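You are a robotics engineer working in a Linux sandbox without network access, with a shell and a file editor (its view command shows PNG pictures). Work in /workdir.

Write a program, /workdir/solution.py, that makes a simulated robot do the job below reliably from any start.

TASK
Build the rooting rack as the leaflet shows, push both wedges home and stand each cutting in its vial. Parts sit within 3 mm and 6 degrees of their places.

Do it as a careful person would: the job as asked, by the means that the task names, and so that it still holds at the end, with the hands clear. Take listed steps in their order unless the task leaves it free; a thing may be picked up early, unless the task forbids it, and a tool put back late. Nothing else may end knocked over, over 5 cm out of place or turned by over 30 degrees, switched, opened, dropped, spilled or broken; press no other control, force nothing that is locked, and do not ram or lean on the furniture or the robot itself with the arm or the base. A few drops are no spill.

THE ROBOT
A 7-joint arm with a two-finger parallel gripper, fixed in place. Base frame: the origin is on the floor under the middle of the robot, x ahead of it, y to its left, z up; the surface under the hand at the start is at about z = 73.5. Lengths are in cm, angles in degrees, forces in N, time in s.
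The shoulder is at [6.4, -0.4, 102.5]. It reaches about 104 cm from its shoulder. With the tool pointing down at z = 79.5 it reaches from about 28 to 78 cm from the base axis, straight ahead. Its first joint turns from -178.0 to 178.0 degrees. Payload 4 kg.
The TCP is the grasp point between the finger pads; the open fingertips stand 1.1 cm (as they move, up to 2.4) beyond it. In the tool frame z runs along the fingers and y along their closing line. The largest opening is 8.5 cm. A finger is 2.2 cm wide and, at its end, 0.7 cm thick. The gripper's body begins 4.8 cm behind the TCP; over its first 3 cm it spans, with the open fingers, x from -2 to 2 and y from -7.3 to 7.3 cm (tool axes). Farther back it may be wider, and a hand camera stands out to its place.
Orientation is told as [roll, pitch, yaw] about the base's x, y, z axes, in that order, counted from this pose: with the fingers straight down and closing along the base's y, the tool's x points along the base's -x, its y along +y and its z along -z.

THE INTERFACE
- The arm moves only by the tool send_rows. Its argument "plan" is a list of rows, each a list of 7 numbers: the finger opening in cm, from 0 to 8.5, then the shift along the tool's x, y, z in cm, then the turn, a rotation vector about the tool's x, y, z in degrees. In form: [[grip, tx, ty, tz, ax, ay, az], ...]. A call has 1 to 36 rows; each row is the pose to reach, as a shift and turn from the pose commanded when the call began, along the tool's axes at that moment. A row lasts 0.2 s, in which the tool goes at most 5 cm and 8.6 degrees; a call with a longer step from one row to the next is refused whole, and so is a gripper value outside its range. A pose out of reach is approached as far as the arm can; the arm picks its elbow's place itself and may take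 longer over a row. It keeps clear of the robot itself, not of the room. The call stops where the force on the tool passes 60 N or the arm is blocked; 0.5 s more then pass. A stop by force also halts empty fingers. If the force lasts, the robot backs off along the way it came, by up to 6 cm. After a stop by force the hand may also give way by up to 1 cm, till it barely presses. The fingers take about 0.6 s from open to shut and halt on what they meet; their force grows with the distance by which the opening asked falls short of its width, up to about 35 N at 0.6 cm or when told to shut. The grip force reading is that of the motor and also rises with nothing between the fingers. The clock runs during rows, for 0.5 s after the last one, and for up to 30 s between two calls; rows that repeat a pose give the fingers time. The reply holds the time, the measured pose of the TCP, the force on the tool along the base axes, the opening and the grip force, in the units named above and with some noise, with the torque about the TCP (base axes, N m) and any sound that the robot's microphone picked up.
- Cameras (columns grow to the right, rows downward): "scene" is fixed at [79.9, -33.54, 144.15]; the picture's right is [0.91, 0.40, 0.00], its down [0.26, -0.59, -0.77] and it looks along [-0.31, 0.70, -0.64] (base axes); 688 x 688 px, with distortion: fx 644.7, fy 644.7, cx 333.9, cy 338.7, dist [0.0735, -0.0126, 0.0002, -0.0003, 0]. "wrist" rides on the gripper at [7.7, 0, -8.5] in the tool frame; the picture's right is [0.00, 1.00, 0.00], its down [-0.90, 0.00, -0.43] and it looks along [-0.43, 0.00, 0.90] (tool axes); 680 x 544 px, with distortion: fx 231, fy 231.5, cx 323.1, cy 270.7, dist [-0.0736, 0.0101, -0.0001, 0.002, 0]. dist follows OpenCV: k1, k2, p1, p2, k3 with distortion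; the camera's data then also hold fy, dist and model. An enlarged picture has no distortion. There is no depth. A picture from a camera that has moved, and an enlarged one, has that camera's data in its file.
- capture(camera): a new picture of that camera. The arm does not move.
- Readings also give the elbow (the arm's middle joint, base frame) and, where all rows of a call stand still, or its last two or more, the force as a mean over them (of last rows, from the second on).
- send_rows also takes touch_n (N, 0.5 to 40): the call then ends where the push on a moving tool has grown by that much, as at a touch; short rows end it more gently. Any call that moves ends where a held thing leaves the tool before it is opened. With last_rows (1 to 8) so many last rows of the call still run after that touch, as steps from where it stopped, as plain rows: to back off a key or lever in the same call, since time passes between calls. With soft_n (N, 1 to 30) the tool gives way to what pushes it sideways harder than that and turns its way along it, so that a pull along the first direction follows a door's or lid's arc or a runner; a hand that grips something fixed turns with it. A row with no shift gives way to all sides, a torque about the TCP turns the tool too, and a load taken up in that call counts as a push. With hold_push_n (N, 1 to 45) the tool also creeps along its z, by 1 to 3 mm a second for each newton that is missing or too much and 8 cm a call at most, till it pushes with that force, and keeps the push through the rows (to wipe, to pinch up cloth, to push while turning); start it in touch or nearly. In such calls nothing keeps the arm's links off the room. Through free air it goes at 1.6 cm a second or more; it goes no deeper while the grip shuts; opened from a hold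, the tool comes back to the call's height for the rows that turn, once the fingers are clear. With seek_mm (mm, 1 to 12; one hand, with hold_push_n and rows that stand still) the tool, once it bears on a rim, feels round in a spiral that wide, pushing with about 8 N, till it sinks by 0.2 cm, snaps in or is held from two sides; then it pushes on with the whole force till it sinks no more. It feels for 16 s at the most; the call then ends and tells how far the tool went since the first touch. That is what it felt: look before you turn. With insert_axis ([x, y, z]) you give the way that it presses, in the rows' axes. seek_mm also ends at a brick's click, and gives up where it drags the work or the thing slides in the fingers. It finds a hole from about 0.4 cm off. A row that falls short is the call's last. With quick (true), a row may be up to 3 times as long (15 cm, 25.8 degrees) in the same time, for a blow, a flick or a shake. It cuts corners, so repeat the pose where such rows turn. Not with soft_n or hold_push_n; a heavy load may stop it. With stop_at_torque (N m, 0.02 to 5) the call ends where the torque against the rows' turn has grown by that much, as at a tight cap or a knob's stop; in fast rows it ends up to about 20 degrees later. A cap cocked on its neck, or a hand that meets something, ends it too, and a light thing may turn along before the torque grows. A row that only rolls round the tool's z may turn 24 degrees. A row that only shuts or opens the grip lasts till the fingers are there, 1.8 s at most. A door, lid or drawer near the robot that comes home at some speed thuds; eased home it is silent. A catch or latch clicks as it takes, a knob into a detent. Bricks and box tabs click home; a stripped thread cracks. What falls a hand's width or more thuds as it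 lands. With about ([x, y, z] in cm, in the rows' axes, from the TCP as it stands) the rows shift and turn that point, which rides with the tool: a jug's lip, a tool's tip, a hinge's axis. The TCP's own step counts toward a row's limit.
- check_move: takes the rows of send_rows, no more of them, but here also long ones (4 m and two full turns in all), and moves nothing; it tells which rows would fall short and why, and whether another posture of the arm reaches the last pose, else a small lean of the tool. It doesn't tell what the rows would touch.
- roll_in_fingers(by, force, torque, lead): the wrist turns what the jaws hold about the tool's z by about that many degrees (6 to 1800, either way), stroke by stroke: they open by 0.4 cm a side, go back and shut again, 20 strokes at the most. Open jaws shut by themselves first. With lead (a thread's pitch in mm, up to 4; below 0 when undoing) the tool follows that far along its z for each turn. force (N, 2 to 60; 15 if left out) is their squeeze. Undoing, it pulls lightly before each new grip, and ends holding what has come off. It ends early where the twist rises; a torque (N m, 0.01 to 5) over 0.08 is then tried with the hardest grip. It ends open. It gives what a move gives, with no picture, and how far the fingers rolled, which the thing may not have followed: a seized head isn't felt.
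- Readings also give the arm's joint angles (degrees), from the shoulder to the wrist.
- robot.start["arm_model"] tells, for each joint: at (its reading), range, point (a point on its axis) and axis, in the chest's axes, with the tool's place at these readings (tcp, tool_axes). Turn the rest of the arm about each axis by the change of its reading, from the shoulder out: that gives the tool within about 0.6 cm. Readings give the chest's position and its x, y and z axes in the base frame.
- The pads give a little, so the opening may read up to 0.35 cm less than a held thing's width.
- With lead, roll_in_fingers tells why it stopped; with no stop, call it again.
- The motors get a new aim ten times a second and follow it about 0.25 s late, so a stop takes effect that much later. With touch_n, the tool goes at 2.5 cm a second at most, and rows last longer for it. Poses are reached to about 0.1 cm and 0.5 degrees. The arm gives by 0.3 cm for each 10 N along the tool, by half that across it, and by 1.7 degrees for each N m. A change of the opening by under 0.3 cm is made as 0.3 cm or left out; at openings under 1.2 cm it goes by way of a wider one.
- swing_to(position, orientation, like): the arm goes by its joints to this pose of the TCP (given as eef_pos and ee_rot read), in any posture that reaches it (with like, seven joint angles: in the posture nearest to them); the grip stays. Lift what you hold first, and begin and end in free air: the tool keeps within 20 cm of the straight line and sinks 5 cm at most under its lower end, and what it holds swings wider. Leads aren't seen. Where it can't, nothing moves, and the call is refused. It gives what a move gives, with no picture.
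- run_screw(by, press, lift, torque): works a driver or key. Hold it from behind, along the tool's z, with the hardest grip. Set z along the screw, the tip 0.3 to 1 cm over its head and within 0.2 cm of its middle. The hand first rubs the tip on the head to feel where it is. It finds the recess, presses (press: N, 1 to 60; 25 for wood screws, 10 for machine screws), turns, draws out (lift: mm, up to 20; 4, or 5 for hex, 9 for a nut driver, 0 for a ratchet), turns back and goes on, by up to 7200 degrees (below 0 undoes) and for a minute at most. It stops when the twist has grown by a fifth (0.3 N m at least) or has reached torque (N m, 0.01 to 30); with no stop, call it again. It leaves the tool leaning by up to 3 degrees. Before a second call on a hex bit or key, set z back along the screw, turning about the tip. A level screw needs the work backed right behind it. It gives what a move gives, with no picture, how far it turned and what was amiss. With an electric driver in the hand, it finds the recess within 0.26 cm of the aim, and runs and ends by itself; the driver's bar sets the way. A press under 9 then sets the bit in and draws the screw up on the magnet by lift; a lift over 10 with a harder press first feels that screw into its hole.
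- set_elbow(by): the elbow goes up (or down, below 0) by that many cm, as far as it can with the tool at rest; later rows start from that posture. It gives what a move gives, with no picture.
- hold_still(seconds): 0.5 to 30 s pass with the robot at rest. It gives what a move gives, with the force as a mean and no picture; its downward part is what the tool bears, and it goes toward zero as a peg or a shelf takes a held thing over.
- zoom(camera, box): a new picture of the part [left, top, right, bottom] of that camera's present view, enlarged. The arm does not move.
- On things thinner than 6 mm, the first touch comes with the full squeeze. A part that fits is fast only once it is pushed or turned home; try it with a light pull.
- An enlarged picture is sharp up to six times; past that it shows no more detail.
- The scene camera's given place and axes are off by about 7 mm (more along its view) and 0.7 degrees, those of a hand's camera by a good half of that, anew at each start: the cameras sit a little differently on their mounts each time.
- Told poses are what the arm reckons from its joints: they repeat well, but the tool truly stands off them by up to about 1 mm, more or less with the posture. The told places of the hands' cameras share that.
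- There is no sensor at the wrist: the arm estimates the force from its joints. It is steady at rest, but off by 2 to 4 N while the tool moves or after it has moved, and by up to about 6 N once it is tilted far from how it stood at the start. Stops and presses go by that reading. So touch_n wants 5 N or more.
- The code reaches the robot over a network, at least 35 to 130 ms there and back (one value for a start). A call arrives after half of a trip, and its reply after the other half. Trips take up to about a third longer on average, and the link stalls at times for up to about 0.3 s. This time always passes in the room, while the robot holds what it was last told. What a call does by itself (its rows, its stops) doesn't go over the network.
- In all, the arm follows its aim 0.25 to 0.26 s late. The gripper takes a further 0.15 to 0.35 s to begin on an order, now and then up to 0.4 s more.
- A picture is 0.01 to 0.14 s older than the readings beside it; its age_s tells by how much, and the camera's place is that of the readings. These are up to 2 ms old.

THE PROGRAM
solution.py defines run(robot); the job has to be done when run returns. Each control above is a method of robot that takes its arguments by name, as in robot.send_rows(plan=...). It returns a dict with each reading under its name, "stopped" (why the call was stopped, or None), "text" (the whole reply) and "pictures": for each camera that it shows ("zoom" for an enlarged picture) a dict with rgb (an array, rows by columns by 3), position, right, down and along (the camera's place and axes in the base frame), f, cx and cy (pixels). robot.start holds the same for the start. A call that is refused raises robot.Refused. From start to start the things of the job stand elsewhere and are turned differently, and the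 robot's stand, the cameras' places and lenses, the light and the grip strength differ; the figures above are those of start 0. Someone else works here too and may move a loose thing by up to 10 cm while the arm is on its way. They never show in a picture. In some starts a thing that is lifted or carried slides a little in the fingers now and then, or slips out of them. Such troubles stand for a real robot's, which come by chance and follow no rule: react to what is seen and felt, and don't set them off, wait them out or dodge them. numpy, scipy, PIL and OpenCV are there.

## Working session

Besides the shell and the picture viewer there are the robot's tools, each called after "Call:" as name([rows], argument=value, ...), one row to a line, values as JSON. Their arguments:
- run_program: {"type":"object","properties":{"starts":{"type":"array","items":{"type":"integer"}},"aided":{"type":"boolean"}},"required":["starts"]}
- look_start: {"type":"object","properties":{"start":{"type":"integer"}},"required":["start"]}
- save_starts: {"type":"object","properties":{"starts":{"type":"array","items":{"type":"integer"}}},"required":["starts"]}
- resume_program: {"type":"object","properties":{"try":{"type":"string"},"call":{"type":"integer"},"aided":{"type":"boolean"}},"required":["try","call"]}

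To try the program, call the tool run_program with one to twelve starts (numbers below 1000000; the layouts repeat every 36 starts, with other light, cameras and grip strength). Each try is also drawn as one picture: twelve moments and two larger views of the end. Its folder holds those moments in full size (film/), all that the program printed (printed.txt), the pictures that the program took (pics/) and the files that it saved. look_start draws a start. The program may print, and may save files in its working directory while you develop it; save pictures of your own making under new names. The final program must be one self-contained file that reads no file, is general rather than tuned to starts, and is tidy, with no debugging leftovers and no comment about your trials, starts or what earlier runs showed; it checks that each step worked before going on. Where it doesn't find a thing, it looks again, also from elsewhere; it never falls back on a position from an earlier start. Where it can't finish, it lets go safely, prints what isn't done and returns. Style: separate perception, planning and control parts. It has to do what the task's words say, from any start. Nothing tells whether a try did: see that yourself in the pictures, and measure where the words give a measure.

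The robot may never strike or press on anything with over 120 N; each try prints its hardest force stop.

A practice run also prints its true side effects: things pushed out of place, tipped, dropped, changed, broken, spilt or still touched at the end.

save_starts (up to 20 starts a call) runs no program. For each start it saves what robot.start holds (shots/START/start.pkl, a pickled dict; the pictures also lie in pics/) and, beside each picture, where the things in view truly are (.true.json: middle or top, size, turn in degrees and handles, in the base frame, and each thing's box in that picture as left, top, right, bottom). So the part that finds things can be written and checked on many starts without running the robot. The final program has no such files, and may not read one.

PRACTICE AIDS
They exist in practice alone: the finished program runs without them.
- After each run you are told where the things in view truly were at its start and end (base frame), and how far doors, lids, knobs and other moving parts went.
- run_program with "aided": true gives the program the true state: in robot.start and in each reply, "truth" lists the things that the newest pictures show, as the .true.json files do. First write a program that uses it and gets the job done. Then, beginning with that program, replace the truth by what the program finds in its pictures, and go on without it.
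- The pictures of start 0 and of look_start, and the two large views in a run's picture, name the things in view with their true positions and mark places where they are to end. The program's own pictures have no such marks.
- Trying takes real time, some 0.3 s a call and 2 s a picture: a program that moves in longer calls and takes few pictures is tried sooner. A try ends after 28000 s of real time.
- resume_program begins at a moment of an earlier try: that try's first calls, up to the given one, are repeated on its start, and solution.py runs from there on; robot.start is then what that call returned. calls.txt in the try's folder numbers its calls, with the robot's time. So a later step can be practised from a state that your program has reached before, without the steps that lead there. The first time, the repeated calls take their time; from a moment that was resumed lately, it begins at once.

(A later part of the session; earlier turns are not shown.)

```bash
cd /workdir; cat src/34_transfers.py
```

```text
# ==================================================================================================
# Planning: grasps and transfers
# ==================================================================================================

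PLAY = 1.2          # by so much the fingers open wider than a part
LOCKED = 3.0        # the width across a cheek and the head of a wedge that is home
REGRASP = 8.0       # the cost of putting a part down and taking it up again


@lru_cache(maxsize=None)
def hand_sweep(width):
    """The room that the hand takes up, open and shut on a part of this width."""
    shut = hand_skin(width)
    return np.vstack([hand_skin(width + PLAY), shut[shut[:, 2] > -3]]) if width else shut


@lru_cache(maxsize=None)
def grasps_of(kind):
    """The tool poses in the part's frame that fit round it, with their widths and costs."""
    grasps = []
    for pinch in kind.pinches:
        first = unit(np.cross(pinch.across, Z if pinch.across[2] == 0 else X))
        tools, costs = [], []
        for angle, side, (rank, depth) in itertools.product(
                range(0, 360, 10), (1, -1), enumerate(pinch.depths)):
            z = turn(pinch.across, angle)[:3, :3] @ first
            tools.append(frame(pinch.centre + (depth - fingertip(pinch.width)) * z, z,
                               side * np.cross(pinch.across, z)))
            costs.append(pinch.cost + 0.5 * rank)
        skin = hand_sweep(pinch.width)
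        pads = (skin[:, 2] > -1.5) & (np.abs(skin[:, 1]) < pinch.width / 2 + 0.2)
        room = clearance(carried(np.array(tools), skin[~pads]), kind.shape.solids, 0.3)
        grasps += [(tool, pinch.width, cost)
                   for tool, cost, free in zip(tools, costs, room > 0.12) if free]
    return tuple(map(np.array, zip(*grasps)))


@dataclass
class Transfer:
    """A way of taking a part to a goal."""
    part: Part
    grasp: np.ndarray       # the tool in the part's frame
    width: float
    goal: np.ndarray
    pick: np.ndarray        # the arm's postures at either end
    place: np.ndarray
    cost: float
    seat: Seat = None       # None for a move that only puts the part somewhere else


@dataclass
class Nudge:
    """A way of pushing a part that cannot be gripped where it lies, with the fingers shut."""
    part: Part
    tool: np.ndarray        # where the push starts, in the part's frame
    posture: np.ndarray
    stroke: np.ndarray      # how the tool moves from there
    goal: np.ndarray        # roughly where that takes the part


def hover_height(tools, width):
    """How far over each tool pose the hand is clear of everything loose."""
    tips = np.array([(x, 0, fingertip(width)) for x in span(1.1)])
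    return np.maximum(4.0, ABOVE_VIALS - carried(tools, tips)[..., 2].min(1))


class Planner:
    """Chooses grasps, and the moves that have to come first where a part cannot go directly."""

    def __init__(self, arm, bench):
        self.arm, self.bench = arm, bench
        self.shunned = []   # tool poses at which the hand has been hindered

    @property
    def kinematics(self):
        return self.arm.kinematics

    def stations(self, tools, widths, without, entry=None):
        """The posture for each tool pose and what it costs; infinite where the hand cannot be.

        With an entry the pose is one of letting go: the hand comes that way and draws back.
        """
        postures, costs = np.zeros((len(tools), 7)), np.full(len(tools), np.inf)
        tilt = np.degrees(np.arccos(np.clip(-tools[:, 2, 2], -1, 1)))
        mishaps = sum(((np.abs(tools - pose) < (0.25, 0.25, 0.25, 1.5)).all((1, 2))
                       for pose in self.shunned), np.zeros(len(tools)))
        usable = (tilt < 82) & (np.abs(tools[:, 2, 1]) < (0.3 if entry is None else 1)) & (mishaps < 3)
        solids = self.bench.solids(*without)
        for width in set(widths):
            at, skin = np.flatnonzero(usable & (widths == width)), hand_sweep(width)
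            room = np.ones(len(at))
            ways = [(0 * Z, 0)] + ([] if entry is None else [(entry / 2, 0), (entry, 0), (0 * Z, 3)])
            for offset, back in ways:
                if len(at):
                    poses = shift(offset) @ tools[at] @ shift(0, 0, -back)
                    room = np.minimum(room, self.room(poses, skin, without))
                    at, room = at[room > 0.2], room[room > 0.2]
            if not len(at):
                continue
            postures[at], valid = self.kinematics.solve(tools[at])
            above = tools[at].copy()
            above[:, :3, 3] += (hover_height(above, width)[:, None] * Z if entry is None
                                else entry + 3 * Z)
            q, reached = self.kinematics.follow(above, postures[at], 6, tolerance=1.0 if entry is None else 0.1)
            valid &= (reached & (np.abs(q - postures[at]).max(1) < 40)
                      & (arm_clearance(self.kinematics, postures[at], solids) > 0.5))
            cost = (4 * (1 - room) ** 2 + (tilt[at] / 50) ** 2 + (tilt[at] / 70) ** 10 + 2 * mishaps[at]
                    + self.kinematics.strain(postures[at]) + self.kinematics.strain(q))
            costs[at] = np.where(valid, cost, np.inf)
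        return postures, costs

    def room(self, tools, skin, without):
        """The hand's clearance; the ground and the rack are better known than the rest."""
        points, bench = carried(tools, skin), self.bench
        return np.min([np.interp(clearance(points, bench.GROUND, 0.4), (0, 0.2, 0.4), (0, 0.2, 1)),
                       2.5 * clearance(points, bench.rack(*without), 0.4),
                       clearance(points, bench.clutter(*without), 1.0)], 0)

    def transfers(self, part, goals, entry, ignored=()):
        """The ways of taking a part to one of the goals with a single grasp, best first."""
        grasps, widths, costs = grasps_of(part.kind)
        without = part, *ignored
        strays = [solid for other in self.bench.loose() if other not in without
                  for solid in other.solids]
        goals = goals[clearance(carried(goals, part.kind.shape.skin), strays) > 0.5]
        picks, pick_costs = self.stations(part.pose @ grasps, widths, without)
        ranked = [k for k in np.argsort(costs + pick_costs) if np.isfinite(pick_costs[k])]
        found = []
        while ranked and len(goals):
            if found and min(t.cost for t in found) < (costs + pick_costs)[ranked[0]] + 1.5:
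                break
            batch, ranked = np.split(ranked, [max(8, 500 // len(goals))])
            k, j = np.array(list(itertools.product(batch, range(len(goals))))).T
            places, place_costs = self.stations(goals[j] @ grasps[k], widths[k], without, entry)
            total = (costs + pick_costs)[k] + place_costs + np.abs(places - picks[k]).max(1) / 200
            found += [Transfer(part, grasps[k[i]], widths[k[i]], goals[j[i]], picks[k[i]], places[i],
                               total[i]) for i in np.flatnonzero(np.isfinite(total))]
            ranked = list(ranked)
        return sorted(found, key=lambda transfer: transfer.cost)

    def free_spots(self, part, rest):
        """Poses for setting a part down on the board, well away from the work still to come."""
        places = ground_grid((-40, 40), (-20, 4), 0, 2.0).reshape(-1, 3)
        centred = shift(-apply(rest, part.kind.shape.skin.mean(0)) * (1, 1, 0)) @ rest
        things = [s for s in self.bench.solids(part) if s not in self.bench.GROUND]
        needed = [*BASE.solids, *(solid for other in self.bench.loose(CHEEKS, SLATES, RAILS, WEDGES, VIALS)
                                  if other is not part for solid in other.solids)]
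        merit = (0.5 * np.minimum(distance_from(needed, places + Z), 10)
                 - 0.3 * np.abs(norm((places - self.kinematics.shoulder)[:, :2], axis=1) - 50).clip(10))
        spots = []
        for yaw in range(0, 360, 30):
            poses = np.array([shift(place) @ turn(Z, yaw) @ centred for place in places])
            points = carried(poses, part.kind.shape.skin[::3])
            room = clearance(points, things, 4.0)
            inside = box(BOARD_X, BOARD_Y, span(99)).distance(points).max(1) < -1.0
            score = np.where(inside & (room > 0.8), merit + room, -np.inf)
            for _ in range(2):
                best = np.argmax(score)
                if np.isfinite(score[best]):
                    spots.append(poses[best])
                score[norm(places - places[best], axis=1) < 8] = -np.inf
        return np.array(spots).reshape(-1, 4, 4)

    def aside(self, part, depth=1):
        """A transfer that gets a part out of the way, or first one that hinders this."""
        rest = max(part.kind.rests, key=lambda rest: rest[2, :3] @ part.pose[2, :3])
        spots = self.free_spots(part, rest)
        return (next(iter(self.transfers(part, spots, Z)), None)
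                or (self.clearing(part, spots, Z, depth - 1) if depth else None))

    def clearing(self, part, goals, entry, depth=1):
        """A transfer that takes away something loose that is in the way."""
        ends = np.array([part.points.mean(0), goals[0, :3, 3]])
        near = sorted(((distance_from(other.solids, ends).min(), k, other) for k, other in enumerate(
            self.bench.known(VIALS, WEDGES, *CUTTINGS.values())) if other is not part))
        suspects = [other for distance, _, other in near if distance < 14][:4]
        if not suspects or not self.transfers(part, goals, entry, suspects):
            return None
        for count in range(1, len(suspects) + 1):
            for group in itertools.combinations(suspects, count):
                if self.transfers(part, goals, entry, group):
                    move = next(filter(None, (self.aside(other, depth) for other in group)), None)
                    if move:
                        return move
        return None

    def staging(self, part, goals, entry):
        """The first of the transfers that take a part to a goal by way of putting it down."""
        grasps, widths, costs = grasps_of(part.kind)

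        def costs_at(poses, entry=None):
            return np.array([self.stations(pose @ grasps, widths, [part], entry)[1] for pose in poses])

        at_start = costs_at([part.pose])
        spots = np.concatenate([self.free_spots(part, rest) for rest in part.kind.rests])
        if np.isinf(at_start).all() or not len(spots):
            return None
        at_spot, onward = costs_at(spots), costs_at(goals, entry).min(0)
        for _ in range(3):  # what remains to do from each spot, and with each grasp
            remains = (at_spot + costs + onward).min(1)
            onward = np.minimum(onward, (at_spot + REGRASP + remains[:, None]).min(0))
        total = (at_start + costs + at_spot).min(1) + remains
        return next((move for k in np.argsort(total) if total[k] < np.inf
                     for move in self.transfers(part, spots[[k]], Z)), None)

    def pressing(self, seat, part):
        """The tool pose and posture in which the fingers hold a wedge's head against its cheek."""
        tools = np.array([
            self.bench.base @ seat.pose @ frame((-0.7, 0, 0.95 + 0.6 * abs(lean)), lean * Y - Z, side * Y)
            @ shift(0, 0, -fingertip(LOCKED)) for lean in np.linspace(-0.6, 0.6, 9) for side in (1, -1)])
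        postures, costs = self.stations(tools, np.full(len(tools), LOCKED + 2), [part])
        best = np.argmin(costs + np.abs(postures - self.arm.joints).max(1) / 400)
        return (tools[best], postures[best]) if costs[best] < np.inf else None

    def pushers(self, part, middle, way):
        """Poses of the shut hand just behind a part that is to be pushed one way."""
        poses, backs = [], np.arange(0.8, 4, 0.2)
        outward = unit((middle - self.kinematics.shoulder) * (1, 1, 0))
        for side, lean in itertools.product(range(0, 360, 90), (0, 0.15, 0.4)):
            tip = frame(middle + 0.4 * Z, lean * outward - Z, heading(bearing(way) + side))
            tools = np.array([shift(-back * way) @ tip @ shift(0, 0, -fingertip(0)) for back in backs])
            clear = clearance(carried(tools, hand_skin(0)), part.solids) > 0.14
            poses += [tools[np.argmax(clear)]] if clear.any() else []
        return np.array(poses).reshape(-1, 4, 4)

    def nudging(self, part):
        """A push that gets a part to where the fingers fit round it."""
        shape, (grasps, widths, costs) = part.kind.shape, grasps_of(part.kind)
        body = part.solids[0].pose[:3, 3]
        things = [solid for solid in self.bench.solids(part) if solid not in self.bench.GROUND]
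        along = bearing(apply(part.pose, np.ptp(shape.skin, axis=0) ** 4) - part.pose[:3, 3])
        best = np.inf, None
        for angle, distance in itertools.product(range(0, 360, 30), (2.0, 3.5, 5.0)):
            way = heading(along + angle)
            path = np.array([shift(d * way) @ part.pose for d in np.linspace(0, distance, 6)])
            room = clearance(carried(path, shape.skin), things)
            jam = max(0, min(room[0], 0) - room.min())
            tools = self.pushers(part, body, way)
            if jam > 0.8 or not len(tools):
                continue
            postures, start_costs = self.stations(tools, np.zeros(len(tools)), [part])
            stroke = (distance + 0.3) * way
            cost = start_costs + self.stations(shift(stroke) @ tools, np.zeros(len(tools)), [part])[1]
            k = np.argmin(cost)
            cost = cost[k] + 0.3 * distance + 6 * jam + abs(np.sin(np.radians(angle)))
            if cost < best[0]:
                cost += (costs + self.stations(path[-1] @ grasps, widths, [part])[1]).min()
            if cost < best[0]:
                best = cost, Nudge(part, inv(part.pose) @ tools[k], postures[k], stroke, path[-1])
        return best[1]

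    def next_move(self, seat):
        """The next transfer towards filling the seat; None if there is none."""
        parts, goals = self.bench.known(seat.kind), seat.goals(self.bench.base)
        parts.sort(key=lambda part: norm(part.pose[:3, 3] - goals[0, :3, 3]))
        for part in parts:
            for move in self.transfers(part, goals, seat.entry):
                return replace(move, seat=seat)
        for helper in (self.clearing, self.staging):
            for part in parts:
                move = helper(part, goals, seat.entry)
                if move:
                    return move
        return next(filter(None, (self.nudging(part) for part in parts if part.kind is not VIALS)), None)

    def onward(self, move, goals=None):
        """The best way on with the grasp that the hand has; None if there is none."""
        if goals is None:
            goals = move.seat.goals(self.bench.base) if move.seat else move.goal[None]
        places, costs = self.stations(goals @ move.grasp, np.full(len(goals), move.width), [move.part],
                                      move.seat.entry if move.seat else Z)
        best = np.argmin(costs + np.abs(places - self.arm.joints).max(1) / 100)
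        return replace(move, goal=goals[best], place=places[best]) if costs[best] < np.inf else None

    def retreat(self, move):
        """A way of putting down the part in the hand; None if there is none."""
        spots = np.concatenate([self.free_spots(move.part, rest) for rest in move.part.kind.rests])
        return self.onward(replace(move, seat=None), spots) if len(spots) else None
```

```bash
cd /workdir; cat src/50_scout.py; cat src/12_kinds.py | sed -n 1,199p
```

```text
# ==================================================================================================
# Perception with the arm's help: keeping track of the bench
# ==================================================================================================

# Where the hand stands, to which side of it the camera is, and how far the fingers lean.
SURVEY = [((20, -11, 22), 180, 12), ((-8, -11, 23), 180, 20), ((-39, -9, 22), 180, 5),
          ((-30, -8, 22), 90, -10), ((0, -5, 22), 90, -62), ((0, -8, 22), 90, -10),
          ((31, -8, 20), 90, -10), ((38, -9, 20), 0, 5), ((8, -11, 23), 0, 20), ((-22, -9, 22), 0, 12)]
UNSEEN_LEAFLET = box(span(50), (0, 40), (-1, 0)).moved(shift(0, 10, 0) @ LEAFLET_LEAN)


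class Scout:
    """Takes pictures and brings the bench up to date with them."""

    def __init__(self, arm, bench):
        self.arm, self.bench, self.searches = arm, bench, 0
        self.elusive = set()    # parts that seemed gone, and turned out not to be

    def tour(self, stops, solids):
        """Wrist views from those of the stops that the arm can get to."""
        arm, views = self.arm, []
        arm.grip(8.5)
        skin = hand_skin(arm.opening)
        for stop in stops if arm.joints[6] > 0 else stops[::-1]:
            with suppress(Hindered):
                arm.travel(lookout(arm.kinematics, leaning(*stop), skin, solids), skin, solids)
                views.append(arm.look())
        return views

    def get_bearings(self):
        """Locates the board and calibrates both cameras; gives the wrist views that did it."""
        arm = self.arm
        views = [arm.view(picture, camera) for camera, picture in arm.robot.start["pictures"].items()]
        for _ in range(3):
            arm.set_board(np.eye(4))
            arm.set_board(guess_board([arm.locate(view) for view in views]))
            afar = self.sight([shift(x, -7, 0)[:3, 3] + span(np.array([13, 12, 0]))
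                               for x in (-24, 0, 24)], "scene")
            tour = self.tour(SURVEY, [BLANKET.swollen(2.0), UNSEEN_LEAFLET])
            board, _ = fit_pose(tour, LANDMARKS, np.eye(4), (1.2, 1.2, 0.4, 0, 0, 1.2))
            arm.set_board(arm.board @ board)
            board, mount, support = calibrate([arm.locate(view) for view in tour])
            if support > 0.6:
                arm.set_board(arm.board @ board)
                arm.mount_errors.update(wrist=mount, scene=scene_mount([*map(arm.locate, afar)]))
                return [*map(arm.locate, tour)]
            views += [*tour, afar[0]]
        raise GiveUp("the work board was not found")

    def survey(self):
        """Finds board, leaflet and parts; gives the order of the cuttings on the leaflet."""
        bench, views = self.bench, self.get_bearings()
        bench.reference = board_colour(views)
        bench.leaflet, _ = find_leaflet(views, bench.reference)
        self.find_lost(views)
        for distance in (0, 4, -4):
            order = read_leaflet(views, bench.leaflet)
            if order:
                return order
            x, y, _ = bench.leaflet[:3, 3]
            views += self.tour([((x + distance, y - 12, 17), 90, -55)], bench.obstacles())
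        raise GiveUp("the leaflet could not be read")

    def find_lost(self, views):
        """Looks in the views for every part whose whereabouts are unknown."""
        bench = self.bench
        finder = Finder(views, bench.reference, bench.hiders())
        finder.discount("glass", moved(LEAFLET.solids, bench.leaflet))
        for part in bench.parts:
            finder.discount(part.kind.colours[0][0], part.solids)
        behind_leaflet = box(span(22), (-1, 40), (-2, 30)).moved(
            frame(bench.leaflet[:3, 3], Z, bench.leaflet[:3, 0]))
        for part in bench.lost():
            hiders = bench.hiders()
            solids = [behind_leaflet, *OFF_TABLE, *hiders,
                      *(solid for other in bench.parts for solid in other.solids)]
            pose, sure = best_fit([finder.find(part.kind, solids, hiders),
                                   *(finder.near(part.kind, hint, hiders) for hint in part.hints)])
            if sure > 0.25:
                part.pose, part.evidence = pose, 0.02
                finder.discount(part.kind.colours[0][0], part.solids)
                if part.hints and gap(pose, part.hints[0])[0] < 0.6:
                    self.elusive.add(part)

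    def review(self, views, parts):
        """Checks that loose parts still show where they were; tells whether all do."""
        for part in parts:
            if colour_share(views, part, self.bench.reference, self.bench.hiders(part)) < 0.1:
                part.lose()
        return all(part.pose is not None for part in parts)

    def search(self):
        """Looks over the whole table again, each time from other places."""
        self.searches += 1
        aside = 3 * heading(137 * self.searches) + self.searches % 3 * Z
        views = self.tour([(place + aside, side, lean) for place, side, lean in SURVEY if lean > -45],
                          self.bench.obstacles())
        self.review(views, self.bench.known())
        self.find_lost(views)

    def sight(self, regions, camera="wrist"):
        """A wide view, and an enlarged one of each set of points."""
        wide = self.arm.look(camera)
        return [wide, *(self.arm.zoom(wide, points) for points in regions)]

    def check_around(self, view, part):
        """Makes sure that nothing near the hand has been moved, maybe into its way."""
        near = [other for other in self.bench.known() if other not in {part, *self.elusive}
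                and norm((other.points.mean(0) - self.arm.tool[:3, 3])[:2]) < 20]
        if not self.review([view], near):
            raise Setback("something close by is not where it was")

    def bears_out(self, views, part, pose, support):
        """Whether edges and colour agree, as far as they are in view, that the part is there."""
        if part in self.elusive:
            return not support < 0.22
        share = colour_share(views, Part(part.kind, pose), self.bench.reference, self.bench.hiders(part))
        return not (support < 0.33 or share < 0.1)

    def confirm(self, part):
        """Takes a close look at a loose part and corrects its pose; gives the wide view."""
        views, hiders = self.sight([part.points]), self.bench.hiders(part)
        pose, support = best_fit(settle_pose(views, part.kind, part.pose, reach, yaw, hiders)
                                 for reach, yaw in ((0.3, 4), (0.1, 1), (1.0, 12)))
        if part.kind is VIALS and abs(pose[2, 2]) < 0.5:
            part.evidence += right_way_round(views[-1], pose, hiders)
            if part.evidence < 0:
                pose, part.evidence = pose @ END_FOR_END, -part.evidence
        distance, angle = gap(pose, part.pose)
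        if not self.bears_out(views, part, pose, support):
            part.lose()
            raise Setback(f"the {part.kind.name} is not where it was")
        part.pose = pose
        if distance > 1.0 or angle > 15:
            raise Setback(f"the {part.kind.name} lies otherwise than it seemed")
        return views[0]

    def in_hand(self, views, move):
        """How the tool stands to the part between its fingers; None if that cannot be made out."""
        tool, part = self.arm.tool, move.part
        flattened = tool @ np.diag([1, self.arm.width / move.width if part.kind.is_soft else 1, 1, 1])
        pose, support = held_pose(views, part.kind.shape, flattened @ inv(move.grasp),
                                  tool @ shift(1.3 * Z), self.bench.hiders(part))
        if support < (0.15 if part in self.elusive else 0.26):
            return None
        return twist(untwist(inv(pose) @ flattened))

    def follow_rack(self, views, about, load):
        """Corrects the pose of the rack, which stands loose, if it has clearly shifted."""
        bench = self.bench
        by, support = best_fit(
            fit_pose(views, bench.rack_top(), np.eye(4), (reach, reach, 0, 0, 0, yaw),
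                     bench.hiders() + load, about) for reach, yaw in ((0.15, 0.4), (0.8, 3)))
        distance, angle = gap(about, by @ about)
        if support > 0.35 and (distance > 0.2 or angle > 0.5):
            bench.move_rack(by)

    def at_rack(self, seat, part, pose):
        """Views of a part at a seat from both cameras, each trued to the rack as it shows there."""
        bench, middle = self.bench, self.bench.base @ seat.pose
        load = [solid.swollen(0.1) for solid in moved(part.kind.shape.opaque, pose)]
        regions = [apply(middle, mouth + span(np.full(3, 3.5))) for mouth in seat.mouths]
        views = self.sight(regions) + self.sight(regions, "scene")[1:]
        self.follow_rack(views, middle, load)
        for view in views:
            across = frame(middle[:3, 3], np.mean(regions, (0, 1)) - view.eye, view.camera[:3, 0])
            seen, support = fit_pose([view], bench.rack_top(), np.eye(4), (0.1, 0.1, 0, 0, 0, 0),
                                     bench.hiders() + load, across)
            if support > 0.35:
                view.camera = inv(seen) @ view.camera
        return views

    def check_seated(self, seat, part, place):
        """Measures a part that should be at a place on the base."""
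        bench = self.bench
        views = self.at_rack(seat, part, bench.base @ place)
        spread = np.array([0.08, 0.08, 0.08, 0.6, 0.6, 0.6 if part.kind.turns else 0])

        def fit(pose, scale, **search):
            return fit_pose(views, part.kind.shape, pose, scale * spread, bench.hiders(part), **search)

        fits = [fit(bench.base @ place, scale, trust=100) for scale in (1, 7)]
        if part.kind is SLATES:  # it can come to rest on an end of its slot
            fits.append(fit(fit(bench.base @ place, 7, trust=5, guesses=400)[0], 1, trust=100))
        part.pose, support = best_fit(fits)
        if not self.bears_out(views, part, part.pose, support):
            part.lose()
        if part.pose is None or not seat.takes(bench.base, part.pose):
            raise Setback(f"the {part.kind.name} does not sit in its place")
@dataclass
class Pinch:
    """A place on a part where two opposite faces can be gripped."""
    centre: tuple
    across: np.ndarray
    width: float
    depths: tuple       # how far past the centre the fingertips may reach, best first
    cost: float = 0.0


@dataclass(eq=False)
class Kind:
    """A sort of part: its shape, its colours, how it comes to rest and where it can be held."""
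    name: str
    shape: Shape
    colours: list       # (colour, the solids of that colour)
    rests: list         # poses on level ground, up to a shift and a turn about the vertical
    pinches: list
    turns: int = 1      # so many turns about its own z axis look alike; 0 for any
    slack: tuple = 0, 0  # how far it strays from such a rest: height, tilt
    is_soft: bool = False


def lying(axis, angle, height):
    return shift(0, 0, height) @ turn(axis, angle)


def all_round(z, width, depths, cost=0.0):
    return [Pinch((0, 0, z), heading(angle), width, depths, cost) for angle in range(0, 180, 15)]


CHEEKS = Kind("cheek", CHEEK, [("wood", CHEEK.solids)], [lying(Y, 90, 0.6)],
              [Pinch((0, 0, 6.4), X, 1.2, (1.2,)), Pinch((0, 0, 7.8), Y, 3.2, (1.3, 0.5), 1.0),
               Pinch((0, 0, 5.0), Y, 5.4, (1.0, 0.3, -0.2), 1.5)], 2)
SLATES = Kind("slate", SLATE, [("slate", [SLATE.solids[0].swollen(0.2)])],
              [lying(X, -90, 0.25), lying(X, 90, 0.25)],
              [Pinch((x, 0, 3.0), Y, 0.5, (1.1,), 0.3 * abs(x)) for x in (0, -2, 2)])
RAILS = Kind("top rail", RAIL, [("wood", RAIL.solids)], [np.eye(4)],
             [Pinch((x, 0, 0.5), Y, 5.0, (0.9, 0.3), 0.4 * abs(x)) for x in (0, -2, 2)], 2)
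WEDGES = Kind("wedge", WEDGE, [("walnut", WEDGE.solids)],
              [np.eye(4), lying(X, 90, 0.6), lying(X, -90, 0.6), lying(Y, -90, 2.2)],
              [Pinch((-1.75, 0, 1.2), Y, 1.2, (0.8, 0.4, 0.0)),
               *(Pinch((x, 0, 0.6), Y, 1.2, (0.3, 0.0), 2.0) for x in (-1, 0, 1, 1.8)),
               Pinch((0, 0, 0.7), X, 4.4, (0.35, 0.0), 3.0),
               Pinch((-1.3, 0, 1), Z, 2.0, (0.2, -0.42), 2.0),
               Pinch((-1.0, 0, 1), Z, 2.0, (0.2, -0.2), 2.0)])
VIALS = Kind("vial", VIAL, [("glass", VIAL.solids)], [np.eye(4), lying(X, 90, VIAL_RADIUS)],
             all_round(9.8, 2.8, (1.1, 0.5)) + all_round(6.5, 2.8, (1.0, 0.5), 2.0), 0)
CUTTINGS = {
    colour: Kind(f"{colour} cutting", CUTTING, [(colour, LEAF_FAN), ("wood", CORK)],
                 [lying(X, 96, 1.55)],
                 all_round(1.3, 2.9, (0.7, 0.4))
                 + [Pinch((x, 0, 0.2), Z, 2.45, (-0.35,), 3.0 + abs(x)) for x in (0, -0.5, 0.5)],
                 0, (0.15, 8), True)
    for colour in ("purple", "green", "red", "yellow")}


@dataclass(eq=False)
class Part:
    kind: Kind
    pose: np.ndarray = None     # None while its whereabouts are unknown
    fitted: bool = False        # whether it is in its place in the rack
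    hints: tuple = ()           # poses near which it may be, while it is lost
    evidence: float = 0.0       # how much speaks for it lying this way round and not the other

    def lose(self):
        self.pose, self.hints = None, (self.pose,)

    @property
    def solids(self):
        return [] if self.pose is None else moved(self.kind.shape.solids, self.pose)

    @property
    def hiders(self):
        return [] if self.pose is None else moved(self.kind.shape.opaque, self.pose)

    @property
    def points(self):
        return apply(self.pose, self.kind.shape.skin)


@dataclass
class Seat:
    """A place in the rack."""
    name: str
    kind: Kind
    pose: np.ndarray
    entry: np.ndarray           # from where the part is let go back to where it starts to go in
    mouths: list                # the points to watch as it goes in, in the part's frame
    short: tuple = 0, 0, 0      # from its place to where it is let go, if it is pressed home after
    part: Part = None           # the part that sits in it

    def poses(self, base):
        count = self.kind.turns or 24
        return np.array([base @ self.pose @ turn(Z, 360 * k / count) for k in range(count)])

    def goals(self, base):
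        return self.poses(base @ shift(self.short))

    def miss(self, base, pose):
        """How far the middle of a part at this pose is from its place, and how far it is turned."""
        middle = self.kind.shape.skin.mean(0) * Z
        distance = norm(apply(pose, middle) - apply(base @ self.pose, middle))
        if self.kind.turns:
            return distance, min(gap(goal, pose)[1] for goal in self.poses(base))
        return distance, angle_between(pose[:3, 2], Z)

    def takes(self, base, pose):
        distance, angle = self.miss(base, pose)
        return distance < 0.35 + 1.35 * norm(self.short) and angle < 6


def rack_seats(leaf_order):
    """The rack's places in the leaflet's order."""
    sides = (("left", -1), ("right", 1))
    return [
        *(Seat(f"{name} cheek", CHEEKS, shift(side * MORTISE_X, 0, BASE_TOP), 1.15 * Z, [2 * Z])
          for name, side in sides),
        Seat("slate", SLATES, shift(0, SLOT_Y, SOCKET_FLOOR), (BASE_TOP - SOCKET_FLOOR) * Z, [2 * Z]),
        Seat("top rail", RAILS, shift(0, 0, RAIL_SEAT), 2.75 * Z,
             [x * X + 2 * Z for x in span(MORTISE_X)]),
        *(Seat(f"{name} wedge", WEDGES, shift(side * 14.0, 0, RAIL_TOP) @ turn(Z, 90 + 90 * side),
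               0.9 * side * X, [-X], 1.7 * side * X) for name, side in sides),
        *(Seat(f"vial {k + 1}", VIALS, shift(x, 0, SOCKET_FLOOR), (RAIL_TOP - SOCKET_FLOOR) * Z,
               [11 * Z]) for k, x in enumerate(SOCKETS_X)),
        *(Seat(f"{colour} cutting", CUTTINGS[colour], shift(x, 0, SOCKET_FLOOR + VIAL_LENGTH),
               4.8 * Z, [Z]) for colour, x in zip(leaf_order, SOCKETS_X))]


ABOVE_VIALS = 12.5  # the height at which the hand passes over everything loose
BLANKET = box(span(70), (-70, 32), (-5, ABOVE_VIALS - 2.8))
OFF_TABLE = [box(span(70), (-60, -26.2), span(30)), box((52, 70), span(60), span(30)),
             box((-70, -52), span(60), span(30))]


class Bench:
    """What is known of the things on the table."""

    GROUND = [box(BOARD_X, BOARD_Y, (-3, 0)), box(span(70), (-25, 70), (-5, TABLE_Z))]
    FENCE = [box(span(5), (-30, 70), (-5, 90)).moved(shift(x, 0, 0)) for x in span(74)]

    def __init__(self):
        self.base, self.leaflet, self.reference = np.eye(4), None, None
        self.parts = [*(Part(CHEEKS, rest) for rest in CHEEK_RESTS), Part(SLATES, SLATE_REST),
                      Part(RAILS, RAIL_REST), *map(Part, [WEDGES] * 2 + [VIALS] * 4),
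                      *map(Part, CUTTINGS.values())]

    def loose(self, *kinds):
        return [part for part in self.parts if not part.fitted and (not kinds or part.kind in kinds)]

    def known(self, *kinds):
        return [part for part in self.loose(*kinds) if part.pose is not None]

    def fitted(self, *kinds):
        return [part for part in self.parts if part.fitted and (not kinds or part.kind in kinds)]

    def lost(self):
        """The parts to look for, the plainest to see first."""
        return sorted((part for part in self.parts if part.pose is None),
                      key=lambda part: (part.kind is VIALS, part.kind is WEDGES))

    def accept(self, seat, part):
        part.pose = min(seat.poses(self.base), key=lambda pose: gap(pose, part.pose)[1])
        part.fitted, seat.part = True, part

    def rack(self, *without):
        return [*moved(BASE.solids, self.base),
                *(solid for part in self.fitted() if part not in without for solid in part.solids)]

    def rack_top(self):
        """The parts into which the next part goes, as one shape."""
        pieces = [(part.kind.shape, part.pose) for part in self.fitted(CHEEKS, RAILS, VIALS)]
        pieces += [] if self.fitted(RAILS) else [(BASE, self.base)]
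        return Shape(np.vstack([apply(pose, shape.edges) for shape, pose in pieces]),
                     [solid for shape, pose in pieces for solid in moved(shape.opaque, pose)])

    def move_rack(self, by):
        self.base = by @ self.base
        for part in self.fitted():
            part.pose = by @ part.pose

    def clutter(self, *without):
        """Everything else that stands about; glass, which topples, gets a wider berth."""
        return [*self.FENCE, *FIXTURES.solids, *moved(LEAFLET.solids, self.leaflet),
                *(solid.swollen(0.4 * (part.kind is VIALS)) for part in self.loose()
                  if part not in without for solid in part.solids)]

    def solids(self, *without):
        return [*self.GROUND, *self.rack(*without), *self.clutter(*without)]

    def obstacles(self, *without):
        """What a travelling hand avoids; loose things may have been moved to anywhere."""
        return [BLANKET, *self.solids(*without)]

    def hiders(self, *without):
        return [*moved(BASE.solids, self.base), *FIXTURES.solids,
                *(solid for part in self.parts if part not in without for solid in part.hiders)]
```

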